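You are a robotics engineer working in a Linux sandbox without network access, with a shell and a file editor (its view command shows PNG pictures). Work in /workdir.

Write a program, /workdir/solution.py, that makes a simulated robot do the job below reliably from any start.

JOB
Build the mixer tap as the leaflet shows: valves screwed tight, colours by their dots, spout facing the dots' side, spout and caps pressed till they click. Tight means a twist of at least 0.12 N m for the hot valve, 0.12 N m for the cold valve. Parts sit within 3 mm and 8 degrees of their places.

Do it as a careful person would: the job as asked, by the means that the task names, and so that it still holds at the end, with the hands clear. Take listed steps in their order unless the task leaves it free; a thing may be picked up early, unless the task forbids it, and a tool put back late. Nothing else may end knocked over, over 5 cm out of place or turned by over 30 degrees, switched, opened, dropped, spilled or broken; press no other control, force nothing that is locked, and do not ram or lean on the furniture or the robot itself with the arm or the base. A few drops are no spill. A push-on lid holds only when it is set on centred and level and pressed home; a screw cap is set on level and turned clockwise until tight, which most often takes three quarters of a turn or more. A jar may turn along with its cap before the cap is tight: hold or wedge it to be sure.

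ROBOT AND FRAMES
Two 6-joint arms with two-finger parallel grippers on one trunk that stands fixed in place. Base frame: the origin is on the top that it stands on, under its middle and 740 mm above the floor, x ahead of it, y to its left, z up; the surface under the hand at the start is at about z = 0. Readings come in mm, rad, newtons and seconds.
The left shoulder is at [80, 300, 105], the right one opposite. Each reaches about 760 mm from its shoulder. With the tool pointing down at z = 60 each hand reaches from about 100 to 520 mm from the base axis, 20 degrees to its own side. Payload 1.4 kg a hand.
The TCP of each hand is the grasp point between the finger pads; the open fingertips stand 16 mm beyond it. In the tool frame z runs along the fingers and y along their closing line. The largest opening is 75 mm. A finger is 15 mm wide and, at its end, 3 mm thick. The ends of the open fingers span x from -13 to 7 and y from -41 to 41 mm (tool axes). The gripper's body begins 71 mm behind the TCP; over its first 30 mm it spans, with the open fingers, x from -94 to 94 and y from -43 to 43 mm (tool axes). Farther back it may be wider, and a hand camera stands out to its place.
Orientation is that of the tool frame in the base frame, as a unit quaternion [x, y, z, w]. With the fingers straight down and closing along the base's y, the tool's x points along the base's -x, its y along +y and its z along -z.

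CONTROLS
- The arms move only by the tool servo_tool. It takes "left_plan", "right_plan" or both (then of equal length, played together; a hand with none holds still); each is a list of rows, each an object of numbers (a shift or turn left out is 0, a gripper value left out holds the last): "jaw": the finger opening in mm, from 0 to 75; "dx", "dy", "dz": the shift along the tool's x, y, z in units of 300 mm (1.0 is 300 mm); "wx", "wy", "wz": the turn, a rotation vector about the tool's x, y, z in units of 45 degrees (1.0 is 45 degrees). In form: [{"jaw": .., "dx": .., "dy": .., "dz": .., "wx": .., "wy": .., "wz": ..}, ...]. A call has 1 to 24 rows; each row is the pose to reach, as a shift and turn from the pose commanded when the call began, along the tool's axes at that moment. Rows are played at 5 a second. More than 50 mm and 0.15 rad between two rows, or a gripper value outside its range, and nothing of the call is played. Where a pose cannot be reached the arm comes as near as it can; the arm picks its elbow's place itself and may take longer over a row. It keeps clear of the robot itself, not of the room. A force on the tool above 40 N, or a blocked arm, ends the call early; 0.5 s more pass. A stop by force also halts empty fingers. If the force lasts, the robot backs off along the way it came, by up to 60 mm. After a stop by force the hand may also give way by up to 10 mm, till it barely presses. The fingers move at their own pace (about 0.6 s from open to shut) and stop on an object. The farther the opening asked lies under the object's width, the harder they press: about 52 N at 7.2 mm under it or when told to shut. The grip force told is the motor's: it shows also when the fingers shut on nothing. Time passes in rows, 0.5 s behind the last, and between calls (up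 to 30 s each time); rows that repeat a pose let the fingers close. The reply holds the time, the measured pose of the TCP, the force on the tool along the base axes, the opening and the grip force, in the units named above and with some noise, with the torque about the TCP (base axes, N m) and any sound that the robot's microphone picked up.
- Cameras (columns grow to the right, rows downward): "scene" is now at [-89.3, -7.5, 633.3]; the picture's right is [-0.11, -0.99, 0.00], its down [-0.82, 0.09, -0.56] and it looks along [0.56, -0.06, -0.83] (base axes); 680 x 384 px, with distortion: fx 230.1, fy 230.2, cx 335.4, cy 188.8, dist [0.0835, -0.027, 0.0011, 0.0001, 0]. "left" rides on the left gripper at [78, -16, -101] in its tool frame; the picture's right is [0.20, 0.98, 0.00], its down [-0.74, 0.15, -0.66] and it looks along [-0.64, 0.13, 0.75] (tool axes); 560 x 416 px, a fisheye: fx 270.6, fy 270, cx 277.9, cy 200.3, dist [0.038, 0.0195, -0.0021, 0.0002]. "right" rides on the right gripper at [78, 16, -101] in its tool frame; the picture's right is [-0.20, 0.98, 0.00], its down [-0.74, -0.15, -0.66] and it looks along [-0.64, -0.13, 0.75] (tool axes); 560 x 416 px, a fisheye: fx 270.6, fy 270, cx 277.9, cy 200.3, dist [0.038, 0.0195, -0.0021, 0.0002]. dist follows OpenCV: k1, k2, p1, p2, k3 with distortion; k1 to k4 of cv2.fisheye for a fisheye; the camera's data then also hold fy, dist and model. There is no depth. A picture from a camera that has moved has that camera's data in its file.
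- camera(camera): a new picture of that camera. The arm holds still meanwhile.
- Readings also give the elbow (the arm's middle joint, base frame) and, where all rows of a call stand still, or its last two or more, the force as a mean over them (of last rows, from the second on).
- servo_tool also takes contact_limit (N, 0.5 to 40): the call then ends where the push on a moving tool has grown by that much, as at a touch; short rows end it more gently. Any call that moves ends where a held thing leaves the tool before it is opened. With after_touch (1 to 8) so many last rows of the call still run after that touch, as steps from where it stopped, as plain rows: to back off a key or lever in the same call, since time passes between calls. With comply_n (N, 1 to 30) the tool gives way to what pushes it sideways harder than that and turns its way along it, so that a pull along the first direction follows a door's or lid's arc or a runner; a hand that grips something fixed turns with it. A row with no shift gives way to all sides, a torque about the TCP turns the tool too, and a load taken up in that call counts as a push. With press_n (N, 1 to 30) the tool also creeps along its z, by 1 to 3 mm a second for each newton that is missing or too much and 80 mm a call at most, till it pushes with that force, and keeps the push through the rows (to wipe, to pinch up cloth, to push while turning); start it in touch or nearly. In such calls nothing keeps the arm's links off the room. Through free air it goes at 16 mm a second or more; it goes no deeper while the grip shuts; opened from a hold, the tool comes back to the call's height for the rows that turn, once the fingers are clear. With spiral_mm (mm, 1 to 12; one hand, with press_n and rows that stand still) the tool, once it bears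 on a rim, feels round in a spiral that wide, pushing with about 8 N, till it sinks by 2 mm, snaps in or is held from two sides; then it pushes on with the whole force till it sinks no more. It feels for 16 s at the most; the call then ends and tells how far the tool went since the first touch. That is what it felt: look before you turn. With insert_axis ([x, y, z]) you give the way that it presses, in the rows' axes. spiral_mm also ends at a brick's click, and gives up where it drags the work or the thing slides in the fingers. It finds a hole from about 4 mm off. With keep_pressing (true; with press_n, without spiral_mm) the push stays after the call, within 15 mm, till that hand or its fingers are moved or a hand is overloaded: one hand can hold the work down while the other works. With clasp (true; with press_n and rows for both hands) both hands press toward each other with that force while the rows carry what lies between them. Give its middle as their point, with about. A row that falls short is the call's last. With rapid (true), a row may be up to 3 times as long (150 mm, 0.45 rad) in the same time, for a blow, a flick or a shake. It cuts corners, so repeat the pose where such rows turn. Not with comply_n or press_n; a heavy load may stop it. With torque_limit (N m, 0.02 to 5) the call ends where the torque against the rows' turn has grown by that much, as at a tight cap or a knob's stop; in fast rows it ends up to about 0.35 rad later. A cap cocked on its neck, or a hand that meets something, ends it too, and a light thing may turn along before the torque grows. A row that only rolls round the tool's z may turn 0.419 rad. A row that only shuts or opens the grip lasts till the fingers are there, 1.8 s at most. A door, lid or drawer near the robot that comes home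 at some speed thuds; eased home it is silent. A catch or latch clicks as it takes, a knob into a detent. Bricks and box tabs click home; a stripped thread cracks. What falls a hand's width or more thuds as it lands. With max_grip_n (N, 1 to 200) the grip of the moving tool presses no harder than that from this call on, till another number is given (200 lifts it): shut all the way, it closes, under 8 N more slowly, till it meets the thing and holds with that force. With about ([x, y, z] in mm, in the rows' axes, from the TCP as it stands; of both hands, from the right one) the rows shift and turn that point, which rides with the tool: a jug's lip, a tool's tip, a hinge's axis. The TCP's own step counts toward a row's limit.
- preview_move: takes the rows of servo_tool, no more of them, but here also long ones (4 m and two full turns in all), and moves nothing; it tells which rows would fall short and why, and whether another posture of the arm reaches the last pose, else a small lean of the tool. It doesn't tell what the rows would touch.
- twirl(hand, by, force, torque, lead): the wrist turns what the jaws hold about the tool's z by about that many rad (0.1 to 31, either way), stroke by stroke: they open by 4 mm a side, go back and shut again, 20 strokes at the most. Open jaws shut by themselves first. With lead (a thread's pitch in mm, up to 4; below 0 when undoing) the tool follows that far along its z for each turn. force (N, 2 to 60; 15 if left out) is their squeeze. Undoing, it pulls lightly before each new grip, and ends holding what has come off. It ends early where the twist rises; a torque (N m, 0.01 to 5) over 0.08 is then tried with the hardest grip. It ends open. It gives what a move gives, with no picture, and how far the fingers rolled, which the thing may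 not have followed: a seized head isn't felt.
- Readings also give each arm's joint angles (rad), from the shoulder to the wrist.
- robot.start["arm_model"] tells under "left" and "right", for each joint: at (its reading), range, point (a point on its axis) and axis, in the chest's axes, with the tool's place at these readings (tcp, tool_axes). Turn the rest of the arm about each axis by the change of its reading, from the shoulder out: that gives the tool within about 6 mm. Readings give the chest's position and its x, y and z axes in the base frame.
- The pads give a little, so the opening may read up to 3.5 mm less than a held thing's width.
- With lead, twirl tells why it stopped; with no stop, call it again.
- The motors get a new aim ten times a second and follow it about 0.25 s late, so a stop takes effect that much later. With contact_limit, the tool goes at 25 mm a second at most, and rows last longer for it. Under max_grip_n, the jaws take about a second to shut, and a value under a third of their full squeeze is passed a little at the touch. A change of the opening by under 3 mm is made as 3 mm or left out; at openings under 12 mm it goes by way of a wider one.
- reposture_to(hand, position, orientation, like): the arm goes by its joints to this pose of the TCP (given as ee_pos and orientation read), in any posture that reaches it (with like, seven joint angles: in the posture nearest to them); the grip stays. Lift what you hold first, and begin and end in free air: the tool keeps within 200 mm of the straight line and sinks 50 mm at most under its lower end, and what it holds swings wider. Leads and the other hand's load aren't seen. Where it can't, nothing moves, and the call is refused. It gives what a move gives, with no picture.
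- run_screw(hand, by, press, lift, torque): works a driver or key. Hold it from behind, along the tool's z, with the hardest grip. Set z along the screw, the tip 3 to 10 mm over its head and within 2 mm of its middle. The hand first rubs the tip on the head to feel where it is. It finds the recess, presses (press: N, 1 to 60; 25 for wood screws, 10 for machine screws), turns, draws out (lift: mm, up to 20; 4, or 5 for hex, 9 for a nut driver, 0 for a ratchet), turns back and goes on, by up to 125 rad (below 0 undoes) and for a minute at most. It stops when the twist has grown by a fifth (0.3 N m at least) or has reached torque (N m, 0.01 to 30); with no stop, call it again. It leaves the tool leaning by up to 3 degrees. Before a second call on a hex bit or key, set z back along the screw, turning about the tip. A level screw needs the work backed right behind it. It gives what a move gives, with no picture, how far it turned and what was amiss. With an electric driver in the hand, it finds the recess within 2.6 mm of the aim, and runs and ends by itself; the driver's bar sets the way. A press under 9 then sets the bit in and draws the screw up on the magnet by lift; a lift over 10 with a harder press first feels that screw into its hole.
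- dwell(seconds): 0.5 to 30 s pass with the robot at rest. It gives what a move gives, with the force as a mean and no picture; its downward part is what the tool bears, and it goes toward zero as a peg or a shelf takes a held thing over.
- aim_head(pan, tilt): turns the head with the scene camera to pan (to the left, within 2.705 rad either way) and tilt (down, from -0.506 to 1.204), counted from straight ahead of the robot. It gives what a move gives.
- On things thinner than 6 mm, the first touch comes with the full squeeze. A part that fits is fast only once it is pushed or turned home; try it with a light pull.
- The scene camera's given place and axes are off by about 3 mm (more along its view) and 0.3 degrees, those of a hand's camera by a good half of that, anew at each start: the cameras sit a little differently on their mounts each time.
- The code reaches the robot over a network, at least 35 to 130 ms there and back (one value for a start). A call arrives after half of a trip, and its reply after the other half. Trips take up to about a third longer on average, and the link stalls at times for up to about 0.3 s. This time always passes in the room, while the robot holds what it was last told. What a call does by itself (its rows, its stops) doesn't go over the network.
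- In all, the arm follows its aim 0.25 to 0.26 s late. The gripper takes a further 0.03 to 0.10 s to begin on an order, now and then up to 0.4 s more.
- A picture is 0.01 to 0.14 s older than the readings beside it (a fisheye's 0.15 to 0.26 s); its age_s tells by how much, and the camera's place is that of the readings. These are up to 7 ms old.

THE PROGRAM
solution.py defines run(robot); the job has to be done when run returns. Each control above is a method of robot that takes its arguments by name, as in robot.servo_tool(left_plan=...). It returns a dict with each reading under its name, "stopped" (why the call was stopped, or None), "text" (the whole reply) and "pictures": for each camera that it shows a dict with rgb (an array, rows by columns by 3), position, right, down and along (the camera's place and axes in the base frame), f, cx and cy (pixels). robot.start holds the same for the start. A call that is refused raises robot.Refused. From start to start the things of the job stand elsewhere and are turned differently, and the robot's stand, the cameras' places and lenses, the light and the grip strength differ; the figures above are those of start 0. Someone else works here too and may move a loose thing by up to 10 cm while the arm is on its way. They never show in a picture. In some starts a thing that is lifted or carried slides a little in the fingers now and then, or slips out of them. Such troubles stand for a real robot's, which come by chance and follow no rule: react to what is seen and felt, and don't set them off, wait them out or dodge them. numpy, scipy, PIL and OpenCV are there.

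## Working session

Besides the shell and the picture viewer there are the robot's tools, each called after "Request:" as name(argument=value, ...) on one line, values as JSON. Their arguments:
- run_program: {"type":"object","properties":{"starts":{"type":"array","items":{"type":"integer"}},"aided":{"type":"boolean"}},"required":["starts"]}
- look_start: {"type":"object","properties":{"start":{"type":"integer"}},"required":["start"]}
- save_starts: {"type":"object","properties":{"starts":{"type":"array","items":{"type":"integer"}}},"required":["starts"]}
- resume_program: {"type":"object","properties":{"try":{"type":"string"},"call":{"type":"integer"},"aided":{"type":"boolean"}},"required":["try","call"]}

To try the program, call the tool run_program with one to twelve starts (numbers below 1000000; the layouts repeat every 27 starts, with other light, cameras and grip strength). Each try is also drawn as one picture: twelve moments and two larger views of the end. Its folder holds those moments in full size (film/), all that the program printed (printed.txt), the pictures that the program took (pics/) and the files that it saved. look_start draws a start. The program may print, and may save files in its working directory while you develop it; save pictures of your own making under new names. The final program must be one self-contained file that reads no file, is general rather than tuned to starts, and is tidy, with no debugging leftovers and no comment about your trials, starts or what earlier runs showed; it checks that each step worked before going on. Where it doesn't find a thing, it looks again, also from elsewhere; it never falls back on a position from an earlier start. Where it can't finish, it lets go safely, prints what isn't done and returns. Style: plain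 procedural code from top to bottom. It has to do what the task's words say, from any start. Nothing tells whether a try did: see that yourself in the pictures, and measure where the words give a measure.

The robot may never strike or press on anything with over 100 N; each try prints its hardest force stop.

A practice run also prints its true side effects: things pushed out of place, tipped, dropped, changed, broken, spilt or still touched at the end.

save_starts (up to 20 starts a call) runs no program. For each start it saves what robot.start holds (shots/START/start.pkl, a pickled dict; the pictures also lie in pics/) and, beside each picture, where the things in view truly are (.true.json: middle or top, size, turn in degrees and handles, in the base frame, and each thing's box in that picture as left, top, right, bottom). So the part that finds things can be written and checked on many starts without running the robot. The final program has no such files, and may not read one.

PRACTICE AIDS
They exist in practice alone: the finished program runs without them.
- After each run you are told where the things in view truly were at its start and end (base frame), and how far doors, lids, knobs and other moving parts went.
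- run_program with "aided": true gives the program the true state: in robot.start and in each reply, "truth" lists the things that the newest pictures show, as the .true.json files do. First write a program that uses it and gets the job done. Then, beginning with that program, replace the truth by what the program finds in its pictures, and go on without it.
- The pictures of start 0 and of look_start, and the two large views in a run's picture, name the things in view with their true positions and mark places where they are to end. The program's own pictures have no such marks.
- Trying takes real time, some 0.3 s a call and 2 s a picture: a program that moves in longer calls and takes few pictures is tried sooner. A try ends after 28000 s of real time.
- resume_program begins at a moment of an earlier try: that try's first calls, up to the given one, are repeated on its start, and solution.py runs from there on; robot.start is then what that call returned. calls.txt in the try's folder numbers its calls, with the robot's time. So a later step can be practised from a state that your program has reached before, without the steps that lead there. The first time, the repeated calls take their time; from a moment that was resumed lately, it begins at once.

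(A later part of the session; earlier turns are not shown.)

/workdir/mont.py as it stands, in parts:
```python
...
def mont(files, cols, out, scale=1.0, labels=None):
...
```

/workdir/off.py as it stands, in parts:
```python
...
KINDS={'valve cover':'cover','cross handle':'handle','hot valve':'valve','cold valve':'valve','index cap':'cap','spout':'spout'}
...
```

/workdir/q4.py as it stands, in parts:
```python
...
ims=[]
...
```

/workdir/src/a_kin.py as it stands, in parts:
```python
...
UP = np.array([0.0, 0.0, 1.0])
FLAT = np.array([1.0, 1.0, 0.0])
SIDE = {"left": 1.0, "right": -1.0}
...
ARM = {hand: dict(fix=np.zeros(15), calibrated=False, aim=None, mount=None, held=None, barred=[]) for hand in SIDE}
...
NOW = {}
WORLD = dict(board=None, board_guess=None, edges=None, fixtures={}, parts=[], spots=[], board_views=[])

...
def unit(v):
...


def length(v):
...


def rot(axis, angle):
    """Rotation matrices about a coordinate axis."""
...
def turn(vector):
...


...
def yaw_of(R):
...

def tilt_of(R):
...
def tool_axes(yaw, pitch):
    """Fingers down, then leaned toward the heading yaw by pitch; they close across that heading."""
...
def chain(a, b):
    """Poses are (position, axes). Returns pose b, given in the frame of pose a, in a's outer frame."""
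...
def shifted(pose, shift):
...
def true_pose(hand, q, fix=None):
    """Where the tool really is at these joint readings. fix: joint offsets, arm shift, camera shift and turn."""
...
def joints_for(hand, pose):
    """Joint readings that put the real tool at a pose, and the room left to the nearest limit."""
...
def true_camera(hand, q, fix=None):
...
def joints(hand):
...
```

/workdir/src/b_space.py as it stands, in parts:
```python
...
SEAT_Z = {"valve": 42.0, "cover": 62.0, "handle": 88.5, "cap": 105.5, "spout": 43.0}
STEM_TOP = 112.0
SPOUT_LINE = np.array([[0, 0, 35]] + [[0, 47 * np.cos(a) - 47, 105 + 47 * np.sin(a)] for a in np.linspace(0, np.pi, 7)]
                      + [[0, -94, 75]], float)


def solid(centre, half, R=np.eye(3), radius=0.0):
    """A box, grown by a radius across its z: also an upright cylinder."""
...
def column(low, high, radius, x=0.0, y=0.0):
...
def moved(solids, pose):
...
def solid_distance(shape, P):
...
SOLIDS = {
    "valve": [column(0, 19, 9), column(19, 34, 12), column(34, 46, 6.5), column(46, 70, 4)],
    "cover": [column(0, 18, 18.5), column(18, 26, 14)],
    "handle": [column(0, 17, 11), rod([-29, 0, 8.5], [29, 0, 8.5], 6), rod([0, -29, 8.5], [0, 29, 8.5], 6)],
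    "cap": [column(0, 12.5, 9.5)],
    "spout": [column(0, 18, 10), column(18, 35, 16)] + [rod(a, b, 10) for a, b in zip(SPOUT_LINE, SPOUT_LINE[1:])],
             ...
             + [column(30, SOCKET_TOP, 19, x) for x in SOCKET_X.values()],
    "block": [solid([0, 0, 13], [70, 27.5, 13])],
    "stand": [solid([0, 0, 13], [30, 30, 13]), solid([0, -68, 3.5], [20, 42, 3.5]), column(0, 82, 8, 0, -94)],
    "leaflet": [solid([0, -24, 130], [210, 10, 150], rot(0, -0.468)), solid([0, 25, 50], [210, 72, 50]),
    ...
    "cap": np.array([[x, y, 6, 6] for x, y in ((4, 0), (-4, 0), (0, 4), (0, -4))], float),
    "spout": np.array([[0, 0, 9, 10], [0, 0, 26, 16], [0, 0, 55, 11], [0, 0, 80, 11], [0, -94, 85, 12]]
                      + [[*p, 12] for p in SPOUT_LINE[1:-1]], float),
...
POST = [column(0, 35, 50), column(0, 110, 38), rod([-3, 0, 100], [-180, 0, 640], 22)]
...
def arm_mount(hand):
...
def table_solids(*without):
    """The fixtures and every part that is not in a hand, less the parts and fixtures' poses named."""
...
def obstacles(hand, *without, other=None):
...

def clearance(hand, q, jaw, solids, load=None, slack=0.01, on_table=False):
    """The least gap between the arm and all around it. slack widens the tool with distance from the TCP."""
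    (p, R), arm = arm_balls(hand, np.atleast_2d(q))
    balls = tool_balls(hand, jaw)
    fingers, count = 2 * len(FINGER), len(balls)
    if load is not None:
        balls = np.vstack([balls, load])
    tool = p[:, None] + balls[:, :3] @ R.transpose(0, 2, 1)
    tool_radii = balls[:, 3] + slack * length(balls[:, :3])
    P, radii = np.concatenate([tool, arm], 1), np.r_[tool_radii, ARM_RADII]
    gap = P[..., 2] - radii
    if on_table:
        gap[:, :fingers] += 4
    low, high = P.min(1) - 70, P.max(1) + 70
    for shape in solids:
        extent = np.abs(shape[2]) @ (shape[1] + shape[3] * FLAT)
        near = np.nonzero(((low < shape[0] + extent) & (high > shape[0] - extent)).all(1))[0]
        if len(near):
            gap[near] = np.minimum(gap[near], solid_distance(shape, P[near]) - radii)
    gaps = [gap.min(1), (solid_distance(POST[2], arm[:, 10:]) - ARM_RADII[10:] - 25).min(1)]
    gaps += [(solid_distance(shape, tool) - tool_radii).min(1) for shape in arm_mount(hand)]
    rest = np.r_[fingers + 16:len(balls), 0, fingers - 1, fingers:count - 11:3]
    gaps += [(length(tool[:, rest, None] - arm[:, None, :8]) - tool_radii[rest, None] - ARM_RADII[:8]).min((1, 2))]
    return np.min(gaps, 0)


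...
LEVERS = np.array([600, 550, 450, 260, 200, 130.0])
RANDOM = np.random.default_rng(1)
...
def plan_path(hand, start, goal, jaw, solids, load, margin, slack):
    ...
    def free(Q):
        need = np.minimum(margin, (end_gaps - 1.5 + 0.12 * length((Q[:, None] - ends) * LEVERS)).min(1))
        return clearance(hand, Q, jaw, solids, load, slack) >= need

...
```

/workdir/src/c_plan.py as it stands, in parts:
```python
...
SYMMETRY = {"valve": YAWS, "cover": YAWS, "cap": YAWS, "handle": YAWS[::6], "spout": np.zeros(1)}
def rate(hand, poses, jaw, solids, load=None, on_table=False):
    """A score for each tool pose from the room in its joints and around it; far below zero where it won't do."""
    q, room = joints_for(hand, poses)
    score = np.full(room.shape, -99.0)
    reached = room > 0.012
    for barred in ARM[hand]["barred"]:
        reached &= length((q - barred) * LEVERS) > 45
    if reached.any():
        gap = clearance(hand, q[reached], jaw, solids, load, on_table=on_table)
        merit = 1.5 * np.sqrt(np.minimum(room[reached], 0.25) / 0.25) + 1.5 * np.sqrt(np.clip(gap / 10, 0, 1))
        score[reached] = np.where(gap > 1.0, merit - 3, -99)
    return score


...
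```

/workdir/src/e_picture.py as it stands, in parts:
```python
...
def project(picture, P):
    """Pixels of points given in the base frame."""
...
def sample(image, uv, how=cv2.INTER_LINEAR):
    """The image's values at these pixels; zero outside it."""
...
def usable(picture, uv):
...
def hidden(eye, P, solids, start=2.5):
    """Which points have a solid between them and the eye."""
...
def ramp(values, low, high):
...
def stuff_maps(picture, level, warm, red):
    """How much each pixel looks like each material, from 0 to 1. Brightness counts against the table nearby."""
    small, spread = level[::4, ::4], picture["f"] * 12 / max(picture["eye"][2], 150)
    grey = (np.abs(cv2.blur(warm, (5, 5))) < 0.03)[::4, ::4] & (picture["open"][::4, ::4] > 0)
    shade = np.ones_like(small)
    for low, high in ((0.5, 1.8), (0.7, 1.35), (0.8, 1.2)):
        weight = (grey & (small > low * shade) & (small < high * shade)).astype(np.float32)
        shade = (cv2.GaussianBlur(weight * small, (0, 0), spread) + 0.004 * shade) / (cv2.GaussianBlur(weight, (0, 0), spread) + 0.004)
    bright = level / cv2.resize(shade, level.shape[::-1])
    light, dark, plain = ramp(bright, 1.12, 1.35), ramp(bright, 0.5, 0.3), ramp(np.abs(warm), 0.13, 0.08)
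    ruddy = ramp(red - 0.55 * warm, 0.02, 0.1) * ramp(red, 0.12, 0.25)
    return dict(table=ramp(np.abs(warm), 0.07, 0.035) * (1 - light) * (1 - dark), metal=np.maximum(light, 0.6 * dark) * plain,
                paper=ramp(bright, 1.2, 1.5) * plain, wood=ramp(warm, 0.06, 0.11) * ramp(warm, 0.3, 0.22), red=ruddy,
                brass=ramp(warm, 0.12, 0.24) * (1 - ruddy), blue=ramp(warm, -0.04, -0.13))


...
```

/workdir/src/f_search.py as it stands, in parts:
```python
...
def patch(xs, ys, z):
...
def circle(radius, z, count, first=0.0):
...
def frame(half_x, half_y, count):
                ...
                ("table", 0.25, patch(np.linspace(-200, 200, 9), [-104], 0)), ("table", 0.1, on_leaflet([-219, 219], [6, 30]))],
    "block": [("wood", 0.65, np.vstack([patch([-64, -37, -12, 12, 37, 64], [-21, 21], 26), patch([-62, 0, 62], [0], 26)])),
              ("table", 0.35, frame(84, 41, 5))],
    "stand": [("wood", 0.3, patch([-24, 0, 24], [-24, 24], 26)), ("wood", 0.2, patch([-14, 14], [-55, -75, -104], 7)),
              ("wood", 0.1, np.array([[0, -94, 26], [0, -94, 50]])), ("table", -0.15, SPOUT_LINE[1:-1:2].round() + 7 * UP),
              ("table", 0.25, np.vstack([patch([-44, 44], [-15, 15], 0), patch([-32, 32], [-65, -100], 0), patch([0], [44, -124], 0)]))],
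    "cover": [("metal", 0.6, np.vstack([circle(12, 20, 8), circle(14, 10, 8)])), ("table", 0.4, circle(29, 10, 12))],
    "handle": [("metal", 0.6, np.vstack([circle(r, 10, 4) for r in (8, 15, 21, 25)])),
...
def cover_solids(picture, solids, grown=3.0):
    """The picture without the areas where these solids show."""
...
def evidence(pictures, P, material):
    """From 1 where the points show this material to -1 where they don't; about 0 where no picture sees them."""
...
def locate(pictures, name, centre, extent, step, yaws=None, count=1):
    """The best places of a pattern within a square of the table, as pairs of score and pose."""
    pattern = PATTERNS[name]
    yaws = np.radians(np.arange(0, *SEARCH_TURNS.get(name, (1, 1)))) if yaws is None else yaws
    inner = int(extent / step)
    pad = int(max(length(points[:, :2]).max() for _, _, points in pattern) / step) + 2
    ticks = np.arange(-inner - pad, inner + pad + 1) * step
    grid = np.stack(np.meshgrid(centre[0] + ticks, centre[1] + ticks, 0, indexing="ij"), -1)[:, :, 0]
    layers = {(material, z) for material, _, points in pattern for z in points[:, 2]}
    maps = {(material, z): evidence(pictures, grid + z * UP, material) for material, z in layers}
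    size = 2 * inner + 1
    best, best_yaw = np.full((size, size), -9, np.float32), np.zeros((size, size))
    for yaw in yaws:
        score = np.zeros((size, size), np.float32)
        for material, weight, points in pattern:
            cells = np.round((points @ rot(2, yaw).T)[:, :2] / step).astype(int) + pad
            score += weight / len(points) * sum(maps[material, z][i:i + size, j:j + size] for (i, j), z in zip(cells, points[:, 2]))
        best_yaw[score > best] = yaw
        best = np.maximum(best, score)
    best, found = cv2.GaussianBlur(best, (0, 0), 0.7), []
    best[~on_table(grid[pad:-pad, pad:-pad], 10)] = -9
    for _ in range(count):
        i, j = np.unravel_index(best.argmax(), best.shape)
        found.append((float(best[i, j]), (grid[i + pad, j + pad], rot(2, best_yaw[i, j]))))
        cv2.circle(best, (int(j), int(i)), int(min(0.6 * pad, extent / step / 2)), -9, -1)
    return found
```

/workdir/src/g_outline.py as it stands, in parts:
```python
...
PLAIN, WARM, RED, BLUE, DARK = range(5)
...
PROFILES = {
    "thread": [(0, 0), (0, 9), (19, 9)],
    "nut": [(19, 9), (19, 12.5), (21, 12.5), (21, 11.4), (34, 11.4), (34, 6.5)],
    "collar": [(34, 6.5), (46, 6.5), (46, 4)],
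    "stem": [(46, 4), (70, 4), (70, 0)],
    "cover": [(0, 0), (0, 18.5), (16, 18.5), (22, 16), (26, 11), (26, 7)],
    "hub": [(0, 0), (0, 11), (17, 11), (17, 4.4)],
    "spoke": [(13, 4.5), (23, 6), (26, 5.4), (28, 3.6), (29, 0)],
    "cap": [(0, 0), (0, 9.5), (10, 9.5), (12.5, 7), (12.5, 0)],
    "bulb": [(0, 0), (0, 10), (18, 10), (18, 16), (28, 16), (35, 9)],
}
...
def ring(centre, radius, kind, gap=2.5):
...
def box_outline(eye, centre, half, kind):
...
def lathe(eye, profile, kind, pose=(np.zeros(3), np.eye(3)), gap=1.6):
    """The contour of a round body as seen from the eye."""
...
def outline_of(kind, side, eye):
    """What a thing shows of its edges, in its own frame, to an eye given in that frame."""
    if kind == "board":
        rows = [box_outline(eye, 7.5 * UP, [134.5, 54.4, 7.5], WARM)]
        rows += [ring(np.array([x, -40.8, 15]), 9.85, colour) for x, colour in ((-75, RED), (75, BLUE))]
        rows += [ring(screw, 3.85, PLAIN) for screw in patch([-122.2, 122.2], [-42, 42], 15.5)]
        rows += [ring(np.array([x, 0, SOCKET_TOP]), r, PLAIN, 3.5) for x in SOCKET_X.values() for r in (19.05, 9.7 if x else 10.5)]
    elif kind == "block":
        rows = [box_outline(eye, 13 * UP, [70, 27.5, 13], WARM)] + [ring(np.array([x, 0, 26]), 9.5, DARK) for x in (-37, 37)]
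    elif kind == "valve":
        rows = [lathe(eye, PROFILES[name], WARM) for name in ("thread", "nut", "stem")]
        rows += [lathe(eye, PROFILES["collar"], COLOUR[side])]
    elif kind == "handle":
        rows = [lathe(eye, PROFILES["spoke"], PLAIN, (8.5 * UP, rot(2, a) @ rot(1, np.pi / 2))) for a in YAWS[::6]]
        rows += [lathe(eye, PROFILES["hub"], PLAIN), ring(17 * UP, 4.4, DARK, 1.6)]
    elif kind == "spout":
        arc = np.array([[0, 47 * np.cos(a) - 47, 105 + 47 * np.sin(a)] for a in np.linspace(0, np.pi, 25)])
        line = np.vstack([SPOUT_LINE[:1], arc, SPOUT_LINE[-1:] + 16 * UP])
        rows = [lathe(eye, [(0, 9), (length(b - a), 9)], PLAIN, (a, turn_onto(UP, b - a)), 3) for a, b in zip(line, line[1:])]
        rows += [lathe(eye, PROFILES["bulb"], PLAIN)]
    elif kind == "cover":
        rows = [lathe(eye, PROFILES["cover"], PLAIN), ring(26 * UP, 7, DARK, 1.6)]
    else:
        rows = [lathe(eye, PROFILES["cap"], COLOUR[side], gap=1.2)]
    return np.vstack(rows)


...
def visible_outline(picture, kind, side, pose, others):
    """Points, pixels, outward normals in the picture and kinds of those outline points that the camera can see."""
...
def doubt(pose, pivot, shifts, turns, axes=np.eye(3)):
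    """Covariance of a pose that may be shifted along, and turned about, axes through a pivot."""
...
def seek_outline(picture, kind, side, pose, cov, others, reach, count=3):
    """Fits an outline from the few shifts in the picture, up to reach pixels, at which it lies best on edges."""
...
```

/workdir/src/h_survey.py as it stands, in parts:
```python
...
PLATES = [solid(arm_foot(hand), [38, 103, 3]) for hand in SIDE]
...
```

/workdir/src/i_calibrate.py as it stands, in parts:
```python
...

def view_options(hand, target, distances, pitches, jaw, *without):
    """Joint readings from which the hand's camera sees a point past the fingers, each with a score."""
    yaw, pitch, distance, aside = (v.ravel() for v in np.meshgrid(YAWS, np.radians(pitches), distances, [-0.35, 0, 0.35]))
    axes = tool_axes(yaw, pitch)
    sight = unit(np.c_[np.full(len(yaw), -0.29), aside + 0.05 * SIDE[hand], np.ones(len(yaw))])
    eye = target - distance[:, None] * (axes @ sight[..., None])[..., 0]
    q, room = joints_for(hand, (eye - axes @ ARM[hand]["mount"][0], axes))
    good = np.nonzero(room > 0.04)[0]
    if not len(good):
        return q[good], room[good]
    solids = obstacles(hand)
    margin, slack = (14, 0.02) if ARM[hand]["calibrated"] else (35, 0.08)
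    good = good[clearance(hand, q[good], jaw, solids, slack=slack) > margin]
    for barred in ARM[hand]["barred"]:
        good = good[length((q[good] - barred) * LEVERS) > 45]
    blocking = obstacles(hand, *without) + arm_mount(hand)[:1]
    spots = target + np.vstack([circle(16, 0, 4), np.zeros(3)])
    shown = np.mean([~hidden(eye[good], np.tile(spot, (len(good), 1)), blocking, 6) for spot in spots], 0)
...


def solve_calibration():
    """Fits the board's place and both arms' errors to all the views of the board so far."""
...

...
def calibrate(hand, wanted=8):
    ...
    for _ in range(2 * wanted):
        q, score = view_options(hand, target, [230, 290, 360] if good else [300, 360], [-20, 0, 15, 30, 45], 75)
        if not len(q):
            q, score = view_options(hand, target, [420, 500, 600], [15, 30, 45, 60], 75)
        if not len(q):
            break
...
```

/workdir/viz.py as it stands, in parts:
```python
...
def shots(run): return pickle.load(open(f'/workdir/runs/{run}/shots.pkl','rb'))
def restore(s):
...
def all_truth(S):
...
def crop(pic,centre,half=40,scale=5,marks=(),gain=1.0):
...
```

View /workdir/v/a.png

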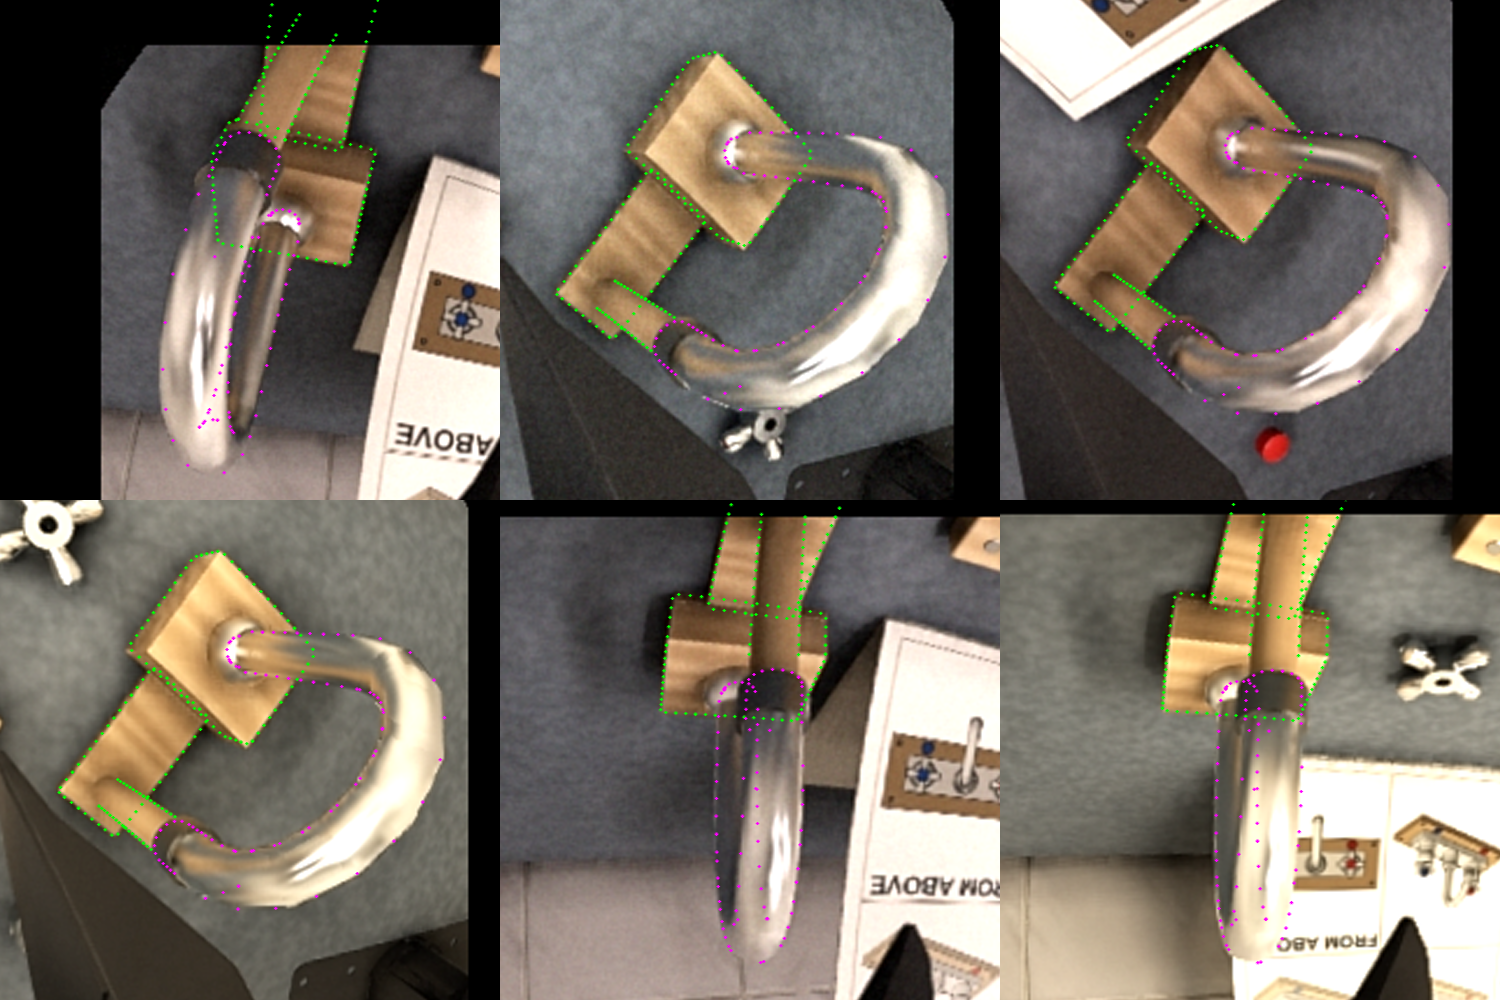

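```bash
cd /workdir
python3 - <<'E'
import re
def sub(f,a,b,n=1):
    s=open('src/'+f).read(); assert a in s,(f,a); open('src/'+f,'w').write(s.replace(a,b) if n==0 else s.replace(a,b,n))
sub('a_kin.py','WORLD = dict(board=None, board_guess=None, edges=None, fixtures={}, parts=[], spots=[], board_views=[])',
 'WORLD = dict(board=None, board_guess=None, board_views=[], edges=None, fixtures={}, parts=[], spots=[], unseen=[], clutter=55.0)')
sub('b_space.py','''SPOUT_LINE = np.array([[0, 0, 35]] + [[0, 47 * np.cos(a) - 47, 105 + 47 * np.sin(a)] for a in np.linspace(0, np.pi, 7)]
                      + [[0, -94, 75]], float)''','''SPOUT_ARC = np.array([[0, 45 * np.cos(a) - 45, 104.7 + 45 * np.sin(a)] for a in np.linspace(0, np.pi, 19)])
SPOUT_LINE = np.vstack([[0, 0, 35], SPOUT_ARC[::3], [0, -90, 76]])''')
sub('b_space.py','column(46, 70, 4)]','column(46, 70, 3.2)]')
sub('b_space.py','[70, 27.5, 13])]','[75, 30, 13])]')
sub('b_space.py','[solid([0, 0, 13], [30, 30, 13]), solid([0, -68, 3.5], [20, 42, 3.5]), column(0, 82, 8, 0, -94)]','[solid([0, 0, 13], [35, 30, 13]), solid([0, -68, 3], [19.5, 39, 3]), column(0, 82, 8, 0, -90)]')
sub('b_space.py','[0, -94, 85, 12]','[0, -90, 85, 12]')
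sub('b_space.py','''def clearance(hand, q, jaw, solids, load=None, slack=0.01, on_table=False):
    """The least gap between the arm and all around it. slack widens the tool with distance from the TCP."""''','''def clearance(hand, q, jaw, solids, load=None, slack=0.01, on_table=False):
    """The tool's height over the table, and the arm's least gap to all else. slack widens the tool far from the TCP."""''')
sub('b_space.py','''    gap = P[..., 2] - radii
    if on_table:
        gap[:, :fingers] += 4
''','''    gap = P[..., 2] - radii
    if on_table:
        gap[:, :fingers] += 4
    height = gap[:, :len(balls)].min(1)
    gap[:, :len(balls)] = 999
''')
sub('b_space.py','    return np.min(gaps, 0)\n','    return np.c_[height, np.min(gaps, 0)]\n')
sub('b_space.py','''        need = np.minimum(margin, (end_gaps - 1.5 + 0.12 * length((Q[:, None] - ends) * LEVERS)).min(1))
        return clearance(hand, Q, jaw, solids, load, slack) >= need''','''        near_ends = (end_gaps - 1.5 + length((Q[:, None] - ends) * LEVERS)[..., None] * [0.3, 0.12]).min(1)
        return (clearance(hand, Q, jaw, solids, load, slack) >= np.minimum([margin + WORLD["clutter"], margin], near_ends)).all(1)''')
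sub('c_plan.py','load, on_table=on_table)\n        merit','load, on_table=on_table).min(1)\n        merit')
sub('e_picture.py','paper=ramp(bright, 1.2, 1.5) * plain,','dark=dark, paper=ramp(bright, 1.2, 1.5) * plain,')
sub('f_search.py','''patch([-64, -37, -12, 12, 37, 64], [-21, 21], 26), patch([-62, 0, 62], [0], 26)])),
              ("table", 0.35, frame(84, 41, 5))],''','''patch([-68, -40, -13, 13, 40, 68], [-23, 23], 26), patch([-66, 0, 66], [0], 26)])),
              ("table", 0.35, frame(89, 44, 5))],''')
sub('f_search.py','patch([-24, 0, 24], [-24, 24], 26)), ("wood", 0.2, patch([-14, 14], [-55, -75, -104], 7))','patch([-28, 0, 28], [-24, 24], 26)), ("wood", 0.2, patch([-14, 14], [-55, -75, -101], 7))')
sub('f_search.py','[[0, -94, 26], [0, -94, 50]]','[[0, -90, 26], [0, -90, 50]]')
sub('f_search.py','patch([-44, 44], [-15, 15], 0), patch([-32, 32], [-65, -100], 0), patch([0], [44, -124], 0)','patch([-49, 49], [-15, 15], 0), patch([-32, 32], [-65, -100], 0), patch([0], [44, -120], 0)')
sub('f_search.py','''    "cover": [("metal", 0.6, np.vstack([circle(12, 20, 8), circle(14, 10, 8)])), ("table", 0.4, circle(29, 10, 12))],''',
'''    "cover": [("dark", 0.45, circle(3.5, 26, 5)), ("dark", -0.25, circle(11, 24, 8)), ("table", -0.15, circle(11, 24, 8)),
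              ("table", 0.15, circle(29, 10, 12))],''')
sub('f_search.py','cv2.circle(best, (int(j), int(i)), int(min(0.6 * pad, extent / step / 2)), -9, -1)','cv2.circle(best, (int(j), int(i)), int(20 / step), -9, -1)')
sub('g_outline.py','''    "thread": [(0, 0), (0, 9), (19, 9)],
    "nut": [(19, 9), (19, 12.5), (21, 12.5), (21, 11.4), (34, 11.4), (34, 6.5)],
    "collar": [(34, 6.5), (46, 6.5), (46, 4)],
    "stem": [(46, 4), (70, 4), (70, 0)],
    "cover": [(0, 0), (0, 18.5), (16, 18.5), (22, 16), (26, 11), (26, 7)],
    "hub": [(0, 0), (0, 11), (17, 11), (17, 4.4)],
    "spoke": [(13, 4.5), (23, 6), (26, 5.4), (28, 3.6), (29, 0)],
    "cap": [(0, 0), (0, 9.5), (10, 9.5), (12.5, 7), (12.5, 0)],
    "bulb": [(0, 0), (0, 10), (18, 10), (18, 16), (28, 16), (35, 9)],''','''    "thread": [(0, 0), (0, 8), (1, 8.75), (18.5, 8.75)],
    "nut": [(19, 8.75), (19, 12.5), (21, 12.5), (34, 11.8), (34, 6.5)],
    "collar": [(34.5, 6.5), (45.8, 6.5), (45.8, 3)],
    "stem": [(46.5, 3), (68.5, 3), (70, 2), (70, 0)],
    "cover": [(0, 0), (0, 18.3), (16, 18.3), (22, 15.5), (26, 9.5), (26, 6.8)],
    "hub": [(0, 0), (0, 11), (17, 11), (17, 4.2)],
    "spoke": [(13, 3.6), (23, 5), (27, 4.8), (28.5, 3.5), (28.5, 0)],
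    "cap": [(0, 0), (0, 9.5), (10, 9.5), (12.5, 5), (12.5, 0)],
    "bulb": [(0, 0), (0, 10), (18, 10), (18, 15), (28, 15), (35, 9)],
    "outlet": [(76, 0), (76, 10.3), (90, 10.3), (90, 9)],''')
sub('g_outline.py','''[70, 27.5, 13], WARM)] + [ring(np.array([x, 0, 26]), 9.5, DARK) for x in (-37, 37)]''','''[75, 30, 13], WARM)] + [ring(np.array([x, 0, 26]), 10.5, DARK) for x in BLOCK_HOLES]
    elif kind == "stand":
        rows = [box_outline(eye, centre, half, WARM) for centre, half, _, _ in SOLIDS["stand"][:2]]
        rows += [lathe(eye, [(6, 8), (80, 8)], WARM, (SPOUT_ARC[-1] * FLAT, np.eye(3)), 4)]''')
sub('g_outline.py','ring(17 * UP, 4.4, DARK, 1.6)','ring(17 * UP, 4.2, DARK, 1.6)')
sub('g_outline.py','ring(26 * UP, 7, DARK, 1.6)','ring(26 * UP, 6.8, DARK, 0.8)')
sub('g_outline.py','''        arc = np.array([[0, 47 * np.cos(a) - 47, 105 + 47 * np.sin(a)] for a in np.linspace(0, np.pi, 25)])
        line = np.vstack([SPOUT_LINE[:1], arc, SPOUT_LINE[-1:] + 16 * UP])
''','''        line = np.vstack([SPOUT_LINE[:1], SPOUT_ARC, SPOUT_LINE[-1:] + 15 * UP])
''')
sub('g_outline.py','''rows += [lathe(eye, PROFILES["bulb"], PLAIN)]''','''rows += [lathe(eye, PROFILES["bulb"], PLAIN), lathe(eye, PROFILES["outlet"], PLAIN, (SPOUT_ARC[-1] * FLAT, np.eye(3)))]''')
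sub('b_space.py','STEM_TOP = 112.0\n','STEM_TOP = 112.0\nBLOCK_HOLES = (-40.0, 40.0)\nHOLE_FLOOR = 7.0\n')
s=open('src/i_calibrate.py').read()
a=s.index('def view_options'); b=s.index('def solve_calibration')
s=s[:a]+'''def view_options(hand, target, near, far, *without):
    """Joint readings from which the hand's camera sees a point past the fingers, each with a score."""
    count = 12000
    axes = turn(RANDOM.normal(0, 0.55, (count, 3)) * FLAT) @ tool_axes(RANDOM.uniform(-np.pi, np.pi, count), 0)
    sight = RANDOM.uniform([-0.52, -0.45, 1], [-0.22, 0.45, 1], (count, 3))
    distance = RANDOM.uniform(near, far, count)
    eye = target - distance[:, None] * (axes @ unit(sight)[..., None])[..., 0]
    q, room = joints_for(hand, (eye - axes @ ARM[hand]["mount"][0], axes))
    score = 2 * unit(eye - target)[:, 2] - distance / 200 - np.abs(sight[:, 1]) - 5
    for barred in ARM[hand]["barred"]:
        room[length((q - barred) * LEVERS) < 45] = 0
    good = np.nonzero((room > 0.04) & (eye[:, 2] > 0.3 * distance))[0][:600]
    if len(good):
        margin, slack = (14, 0.02) if ARM[hand]["calibrated"] else (35, 0.08)
        good = good[(clearance(hand, q[good], 75, obstacles(hand), slack=slack) > [margin + WORLD["clutter"], margin]).all(1)]
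    blocking = obstacles(hand, *without) + arm_mount(hand)[:1]
    spots = target + np.vstack([circle(16, 0, 4), np.zeros(3)])
    shown = np.mean([~hidden(eye[good], np.tile(spot, (len(good), 1)), blocking, 6) for spot in spots], 0)
    return q[good], score[good] + 3 * shown


'''+s[b:]
s=s.replace('''        q, score = view_options(hand, target, [230, 290, 360] if good else [300, 360], [-20, 0, 15, 30, 45], 75)
        if not len(q):
            q, score = view_options(hand, target, [420, 500, 600], [15, 30, 45, 60], 75)
''','''        q, score = view_options(hand, target, 200 if good else 280, 380)
        if len(q) < 5:
            q, score = view_options(hand, target, 250, 620)
''')
open('src/i_calibrate.py','w').write(s)
E
cat > src/j_find.py <<'E'
# ------------------------------------------------------------------ finding the loose parts

MIDDLE_Z = {"valve": 35.0, "cover": 13.0, "handle": 8.5, "cap": 6.0, "spout": 60.0}
LEAST_SHARE = {"valve": 0.42, "cover": 0.45, "handle": 0.55, "cap": 0.6, "spout": 0.3}
VALVE_SECTION = np.array([(1, 8.75), (10, 8.75), (20, 12.5), (34, 10.7), (46, 6.5), (52, 3), (58, 3), (64, 3), (69, 3)])


def middle(kind, pose):
    return pose[0] + MIDDLE_Z[kind] * pose[1][:, 2]


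def loose_parts(kind=None, side=None):
    return [part for part in WORLD["parts"] if part["pose"] and not part["seated"]
            and kind in (None, part["kind"]) and (side is None or part["side"] in (None, side))]


def forget(part):
    WORLD["parts"] = [other for other in WORLD["parts"] if other is not part]


def lying_valve(place):
    """A valve at rest with its middle over a place: on the table, or leaning on a fixture under one end."""
    along, radius = VALVE_SECTION.T
    P = place[0] + (along - 35)[:, None] * place[1][:, 0] + 3 * UP
    low = [shape for shape in table_solids(*WORLD["parts"]) if shape[0][2] < 14]
    z = radius + np.max([(solid_distance(shape, P) < 0) * 2 * shape[0][2] for shape in low], 0)
    lines = [np.polyfit(along[[i, j]], z[[i, j]], 1) for i in range(3) for j in range(3, len(z))]
    line = max(lines, key=lambda line: np.polyval(line, 26))
    axes = place[1] @ rot(1, np.arccos(np.clip(line[0], -0.7, 0.7)))
    return place[0] + np.polyval(line, 35) * UP - 35 * axes[:, 2], axes


def valve_side(picture, pose):
    """Hot or cold by the colour of a valve's collar; None if neither shows."""
    P = pose[0] + np.vstack([circle(4.8, z, 8) for z in (38, 42, 46)]) @ pose[1].T
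    red, blue = (evidence([picture], P, colour).mean() for colour in ("red", "blue"))
    return None if max(red, blue) < -0.55 else "hot" if red > blue else "cold"


def in_view(picture, P, far):
    """Which points the picture shows from no farther than this and not at a flat angle."""
    way = picture["eye"] - P
    seen = usable(picture, project(picture, P)) & (length(way) < far) & (unit(way)[:, 2] > 0.3)
    seen[seen] = ~hidden(picture["eye"], P[seen], table_solids(*loose_parts()) + POST + arm_mount(picture["camera"])[:1])
    return seen


def guesses(picture):
    """Kinds, sides and poses of what may be parts in a picture."""
    held = ARM[picture["camera"]]["held"]
    solids = table_solids(*loose_parts(), *(WORLD["fixtures"][name] for name in WORLD["fixtures"] if "wall" in name))
    if held:
        solids += moved(SOLIDS[held["kind"]], chain(true_pose(picture["camera"], picture["q"]), held["in_hand"]))
    bare = cover_solids(picture, solids + PLATES + POST[:2], 1.0)
    centre = (picture["eye"] + 130 * picture["axes"][:, 2]) * FLAT
    found = []
    if "block" in WORLD["fixtures"]:
        found += [("valve", None, chain(WORLD["fixtures"]["block"], (np.array([x, 0, HOLE_FLOOR]), np.eye(3)))) for x in BLOCK_HOLES]
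    for name in ("valve", "handle", "cover", "hot cap", "cold cap"):
        side, kind = name.split() if " " in name else (None, name)
        found += [(kind, side, lying_valve(place) if kind == "valve" else place)
                  for score, place in locate([bare], name, centre, 330, 2.5, count=4) if score > 0.25]
    return [guess for guess in found if in_view(picture, middle(guess[0], guess[2])[None], 450)[0]]


def recognise(picture):
    """The loose parts whose outlines a picture from a hand shows."""
    others, found = table_solids(*loose_parts()), []
    for kind, side, pose in guesses(picture):
        centre = middle(kind, pose)
        if any(solid_distance(shape, centre) < 6 for part in found for shape in moved(SOLIDS[part["kind"]], part["pose"])):
            continue
        fit = seek_outline(picture, kind, side, pose, doubt(pose, centre, [4, 4, 1], [1, 1, 5]), others, 6, 2)
        if kind == "valve":
            side = valve_side(picture, fit["pose"])
        if fit["share"] > LEAST_SHARE[kind] and fit["support"] > 22 and (side or kind != "valve"):
            found.append(dict(kind=kind, side=side, pose=fit["pose"], seated=False, range=length(centre - picture["eye"]), share=fit["share"]))
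    return found


def nearest_turn(kind, pose, like):
    """Of the poses in which a part looks the same, the one turned most like another."""
    axes = pose[1] @ rot(2, SYMMETRY[kind])
    return pose[0], axes[np.argmax((axes * like[1]).sum((1, 2)))]


def note_parts(picture):
    """Brings what is known of the loose parts up to date. Returns those that the picture shows."""
    shown = []
    for new in recognise(picture):
        centre = middle(new["kind"], new["pose"])
        same = [part for part in loose_parts(new["kind"], new["side"]) if length(middle(part["kind"], part["pose"]) - centre) < 25]
        if not same:
            WORLD["parts"].append(new)
        elif new["range"] < max(same[0]["range"], 260):
            same[0].update(new, pose=nearest_turn(new["kind"], new["pose"], same[0]["pose"]))
        shown.append(same[0] if same else new)
    for part in loose_parts():
        P = middle(part["kind"], part["pose"]) + circle(5, 0, 6)
        if (part["kind"] != "spout" and not any(part is other for other in shown) and in_view(picture, P, 400).all()
                and evidence([picture], P, "table").mean() > 0.6):
            forget(part)
    cells = WORLD["unseen"]
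    around_cells = (cells[:, None] + circle(38, 8, 4)).reshape(-1, 3)
    WORLD["unseen"] = cells[~in_view(picture, around_cells, 380).reshape(-1, 4).all(1)]
    return shown
E
cat > q5.py <<'E'
from viz import *
import off
res=[]; t0=time.time(); ims=[]; labs=[]
for run in sys.argv[1:]:
    S=shots(run); T=[t for t in all_truth(S) if t['name'] in KINDS and t['name']!='spout']
    for s in S:
        if s['camera']=='scene' or not S[-1]['arm'][s['camera']]['calibrated']: continue
        s=dict(s,arm=S[-1]['arm'],world=dict(S[-1]['world'],parts=[],clutter=55.)); pic=restore(s); B=WORLD['board']
        WORLD['fixtures']=dict(WORLD['fixtures'],block=chain(B,(np.array([-250.,90,0]),np.eye(3))),stand=chain(B,(np.array([200.,150,0]),np.eye(3))))
        WORLD['parts']=[dict(kind='spout',side=None,pose=shifted(WORLD['fixtures']['stand'],7*UP),seated=True)]
        now=[t for t in s['now'].get('truth',[]) if t['name'] in KINDS and t['name']!='spout'] or T
        keep=dict(off.LEAST_SHARE); off.LEAST_SHARE.update({k:0.3 for k in keep}); F=recognise(pic); off.LEAST_SHARE.update(keep); used=set()
        for f in F:
            m=middle(f['kind'],f['pose']); t=min(T,key=lambda t:length(t['centre']-m)); d=length(t['centre']-m)
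            ok=d<15 and KINDS[t['name']]==f['kind'] and (f['kind']!='valve' or t['name'].startswith(f['side']))
            res.append((f['kind'],'hit' if ok else 'false',f['share'],f['range'],d))
            if ok: used.add(tuple(t['centre']))
            if (not ok and f['share']>keep[f['kind']]-.07): ims.append(crop(pic,m,35,3,[(visible_outline(pic,f['kind'],f['side'],f['pose'],[])[1][::2],(0,255,0))])); labs.append('F %s %.2f %d'%(f['kind'],f['share'],f['range']))
        for t in now:
            c=np.array(t['centre'],float)
            if tuple(t['centre']) not in used and in_view(pic,c+circle(34,0,6),380).all():
                res.append((KINDS[t['name']],'miss',0,length(c-pic['eye']),0)); ims.append(crop(pic,c,35,3)); labs.append('M %s %d'%(run[9:],length(c-pic['eye'])))
print('time',round(time.time()-t0))
for k in('valve','cover','handle','cap'):
    h=np.array([r[2:] for r in res if r[0]==k and r[1]=='hit'])
    print(k,'hits',len(h),'share pct',np.percentile(h[:,0],[0,5,25,50,90]),'near',np.percentile(h[h[:,1]<260,0],[0,10,50]),'err',np.percentile(h[:,2],[50,90,100]),'miss',sum(r[0]==k and r[1]=='miss' for r in res),'false',sorted(round(r[2],2) for r in res if r[0]==k and r[1]=='false')[-10:])
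if ims: mont(ims[:32],8,'v/a.png',1,labs)
E
python3 q5.py 024_start22 025_start0 025_start4 025_start8 025_start14 025_start16 025_start19
```

```text
time 78
valve hits 87 share pct [0.36 0.4  0.54 0.62 0.72] near [0.36 0.44 0.63] err [ 3.44  6.36 11.42] miss 3 false [np.float64(0.32), np.float64(0.32), np.float64(0.41), np.float64(0.44), np.float64(0.45), np.float64(0.48)]
cover hits 58 share pct [0.4  0.5  0.59 0.66 0.79] near [0.48 0.53 0.62] err [2.77 4.88 9.91] miss 12 false [np.float64(0.46), np.float64(0.47), np.float64(0.48), np.float64(0.48), np.float64(0.48), np.float64(0.48), np.float64(0.5), np.float64(0.5), np.float64(0.51), np.float64(0.51)]
handle hits 92 share pct [0.42 0.45 0.53 0.58 0.69] near [0.49 0.55 0.66] err [ 3.97  7.75 14.68] miss 0 false [np.float64(0.4), np.float64(0.4), np.float64(0.4), np.float64(0.41), np.float64(0.41), np.float64(0.42), np.float64(0.45), np.float64(0.45), np.float64(0.48), np.float64(0.53)]
cap hits 64 share pct [0.59 0.71 0.81 0.88 0.94] near [0.59 0.75 0.89] err [ 2.74  5.28 12.79] miss 0 false [np.float64(0.6)]
```

View /workdir/v/a.png

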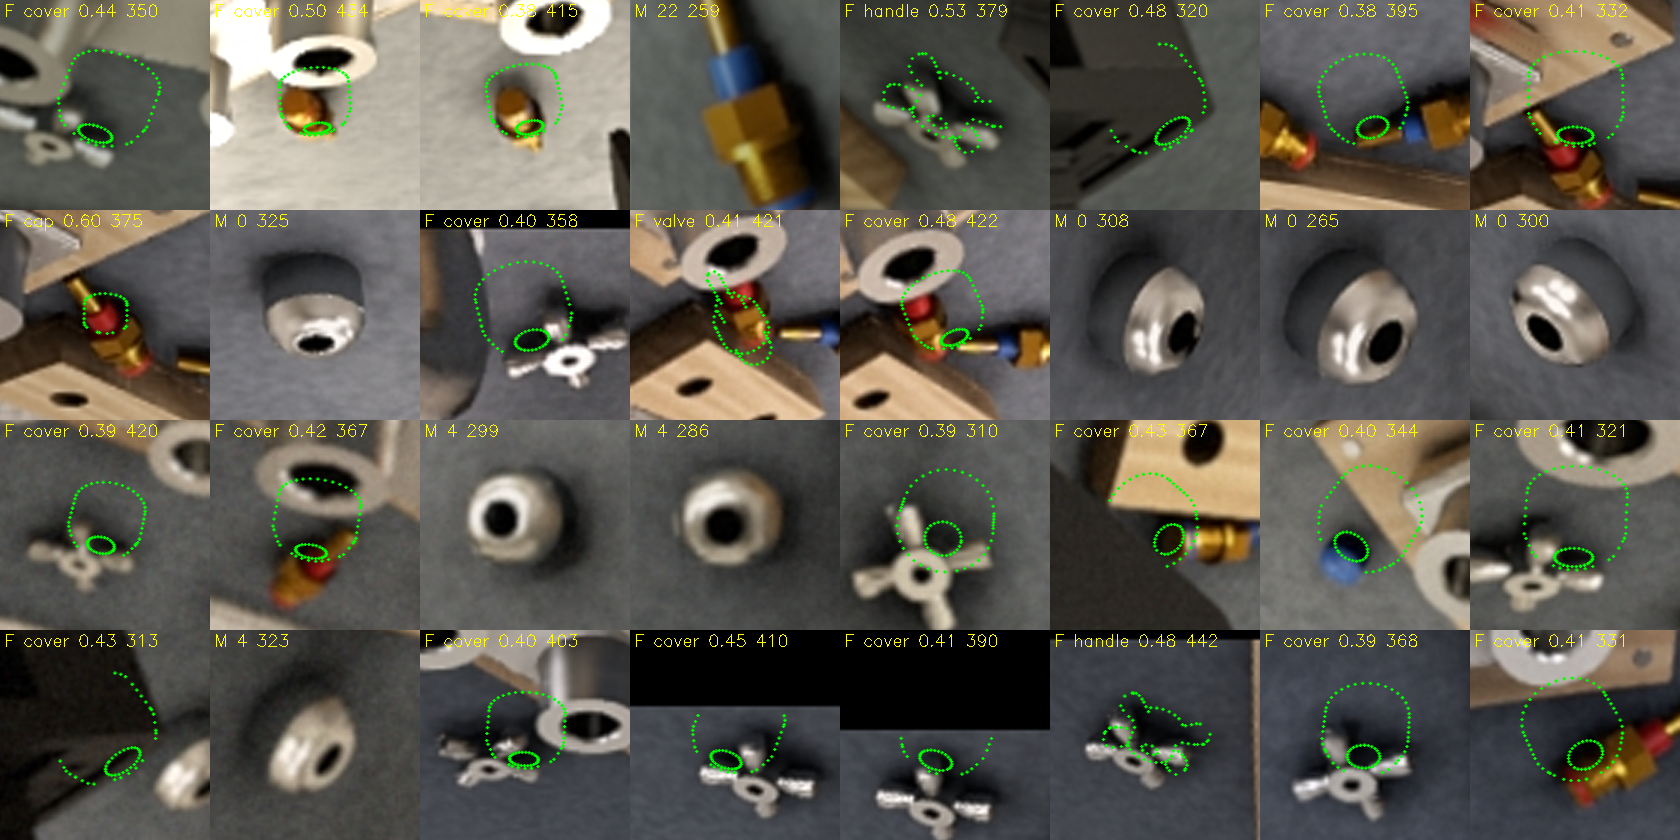

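```bash
cd /workdir && cat > sub.py <<'E'
def sub(f,a,b,n=1):
    s=open('/workdir/src/'+f).read(); assert a in s,(f,a); open('/workdir/src/'+f,'w').write(s.replace(a,b) if n==0 else s.replace(a,b,n))
def swap(f,start,end,new):
    s=open('/workdir/src/'+f).read(); a=s.index(start); b=s.index(end,a+1) if end else len(s); open('/workdir/src/'+f,'w').write(s[:a]+new+s[b:])
E
python3 - <<'E'
from sub import *
swap('j_find.py','def recognise','def nearest_turn','''def has_bore(picture, pose):
    """Whether a cover's top shows as a dark hole with a lighter rim all round."""
    hole, rim = (sample(picture["image"], project(picture, pose[0] + circle(r, z, 12) @ pose[1].T)).mean(1) for r, z in ((3.5, 26), (9.5, 25)))
    return np.percentile(rim, 10) > 0.25 + 1.5 * np.percentile(hole, 70)


def recognise(picture):
    """The loose parts whose outlines a picture from a hand shows."""
    others, fits, found = table_solids(*loose_parts()), [], []
    for kind, side, pose in guesses(picture):
        fit = seek_outline(picture, kind, side, pose, doubt(pose, middle(kind, pose), [4, 4, 1], [1, 1, 5]), others, 6, 2)
        if kind == "valve":
            side = valve_side(picture, fit["pose"])
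        if (fit["share"] > LEAST_SHARE[kind] and fit["support"] > 22 and (kind != "valve" or side)
                and (kind != "cover" or has_bore(picture, fit["pose"]))):
            fits.append((kind, side, fit))
    for kind, side, fit in sorted(fits, key=lambda row: -row[2]["merit"] - {"valve": 30, "cover": 20}.get(row[0], 0)):
        centre = middle(kind, fit["pose"])
        if all(solid_distance(shape, centre) > 6 for part in found for shape in moved(SOLIDS[part["kind"]], part["pose"])):
            found.append(dict(kind=kind, side=side, pose=fit["pose"], seated=False, range=length(centre - picture["eye"]), share=fit["share"]))
    return found


''')
sub('j_find.py','{"valve": 0.42, "cover": 0.45, "handle": 0.55, "cap": 0.6,','{"valve": 0.36, "cover": 0.38, "handle": 0.45, "cap": 0.6,')
E
sed -i "s/off.LEAST_SHARE.update({k:0.3 for k in keep}); //; s/sorted(round(r\[2\],2) for r in res if r\[0\]==k and r\[1\]=='false')\[-10:\]/[(round(float(r[2]),2),int(r[3])) for r in res if r[0]==k and r[1]=='false']/" q5.py; python3 q5.py 024_start22 025_start0 025_start4 025_start8 025_start14 025_start16 025_start19
```

```text
time 90
valve hits 86 share pct [0.37 0.43 0.54 0.62 0.72] near [0.38 0.48 0.64] err [ 3.44  6.37 11.42] miss 3 false [(0.41, 424), (0.48, 299), (0.45, 234), (0.44, 451)]
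cover hits 83 share pct [0.47 0.52 0.6  0.67 0.79] near [0.5  0.56 0.66] err [3.13 5.11 9.91] miss 1 false []
handle hits 87 share pct [0.45 0.47 0.54 0.59 0.69] near [0.49 0.53 0.66] err [ 3.84  6.6  14.35] miss 2 false [(0.45, 381), (0.53, 383), (0.48, 447)]
cap hits 64 share pct [0.67 0.71 0.83 0.89 0.94] near [0.71 0.79 0.89] err [ 2.95  5.35 12.79] miss 0 false []
```

View /workdir/v/a.png

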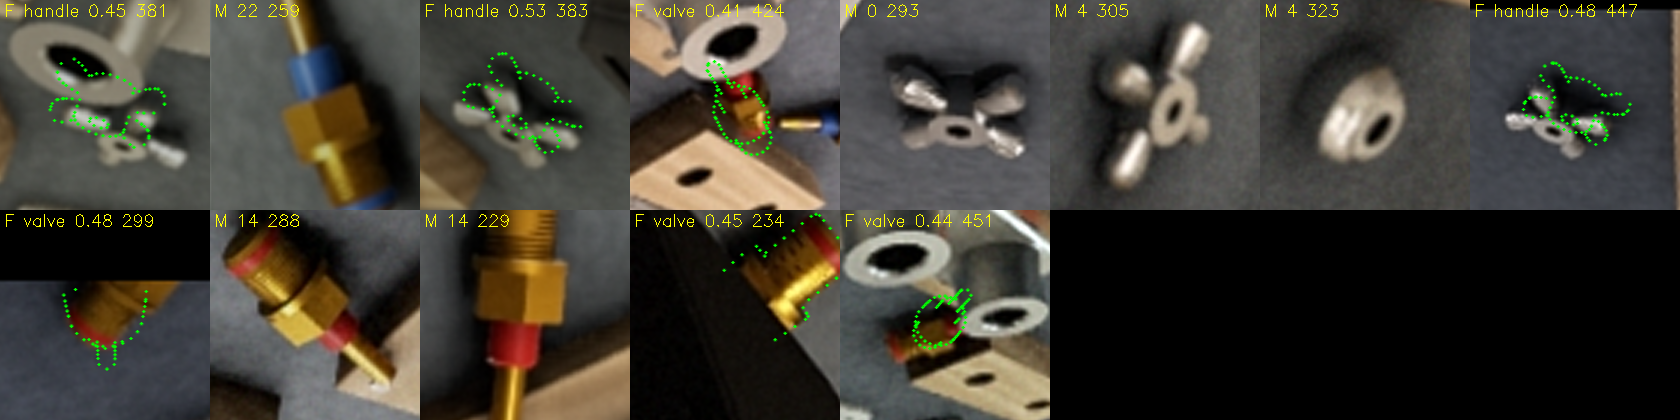

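```bash
cd /workdir && cat > q6.py <<'E'
from viz import *
import off
ims=[];labs=[]
for run,name,rng in (('024_start22','valve',259),('025_start14','valve',288),('025_start14','valve',229),('025_start0','handle',293),('025_start4','handle',305)):
    S=shots(run); T=[t for t in all_truth(S) if KINDS.get(t['name'])==name]
    for s in S:
        if s['camera']=='scene': continue
        s=dict(s,arm=S[-1]['arm'],world=dict(S[-1]['world'],parts=[],clutter=55.)); NOW.update(s['now'])
        for h in SIDE: ARM[h].update(s['arm'][h])
        eye=true_camera(s['camera'],joints(s['camera']))[0]
        t=[t for t in T if int(length(t['centre']-eye))==rng]
        if not t: continue
        pic=restore(s); c=np.array(t[0]['centre'],float)
        bare=cover_solids(pic,moved(SOLIDS['board'],WORLD['board']),1.0)
        for sc,pl in locate([bare],name,c,30,2.5,count=2):
            pose=lying_valve(pl) if name=='valve' else pl
            f=seek_outline(pic,name,None,pose,doubt(pose,middle(name,pose),[4,4,1],[1,1,5]),[],6,2)
            print(run,round(sc,2),pl[0]-c,round(np.degrees(yaw_of(pl[1]))),round(np.degrees(tilt_of(pose[1]))),round(f['share'],2),middle(name,f['pose'])-c,name=='valve' and valve_side(pic,f['pose']))
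            ims.append(crop(pic,c,50,2.5,[(visible_outline(pic,name,None,f['pose'],[])[1][::2],(0,255,0))]))
        k='brass' if name=='valve' else 'metal'
        ims.append(crop(dict(pic,rgb=np.dstack([pic['stuff'][k]*255]*3)),c,50,2.5))
mont(ims,6,'v/a.png')
E
python3 q6.py
```

```text
025_start14 0.76 [  5.  -5. -15.] 70 97 0.27 [ 5.88 -0.6  -3.87] None
025_start14 0.61 [  7.5 -27.5 -15. ] -80 97 0.31 [  5.99 -32.96  -4.74] None
```

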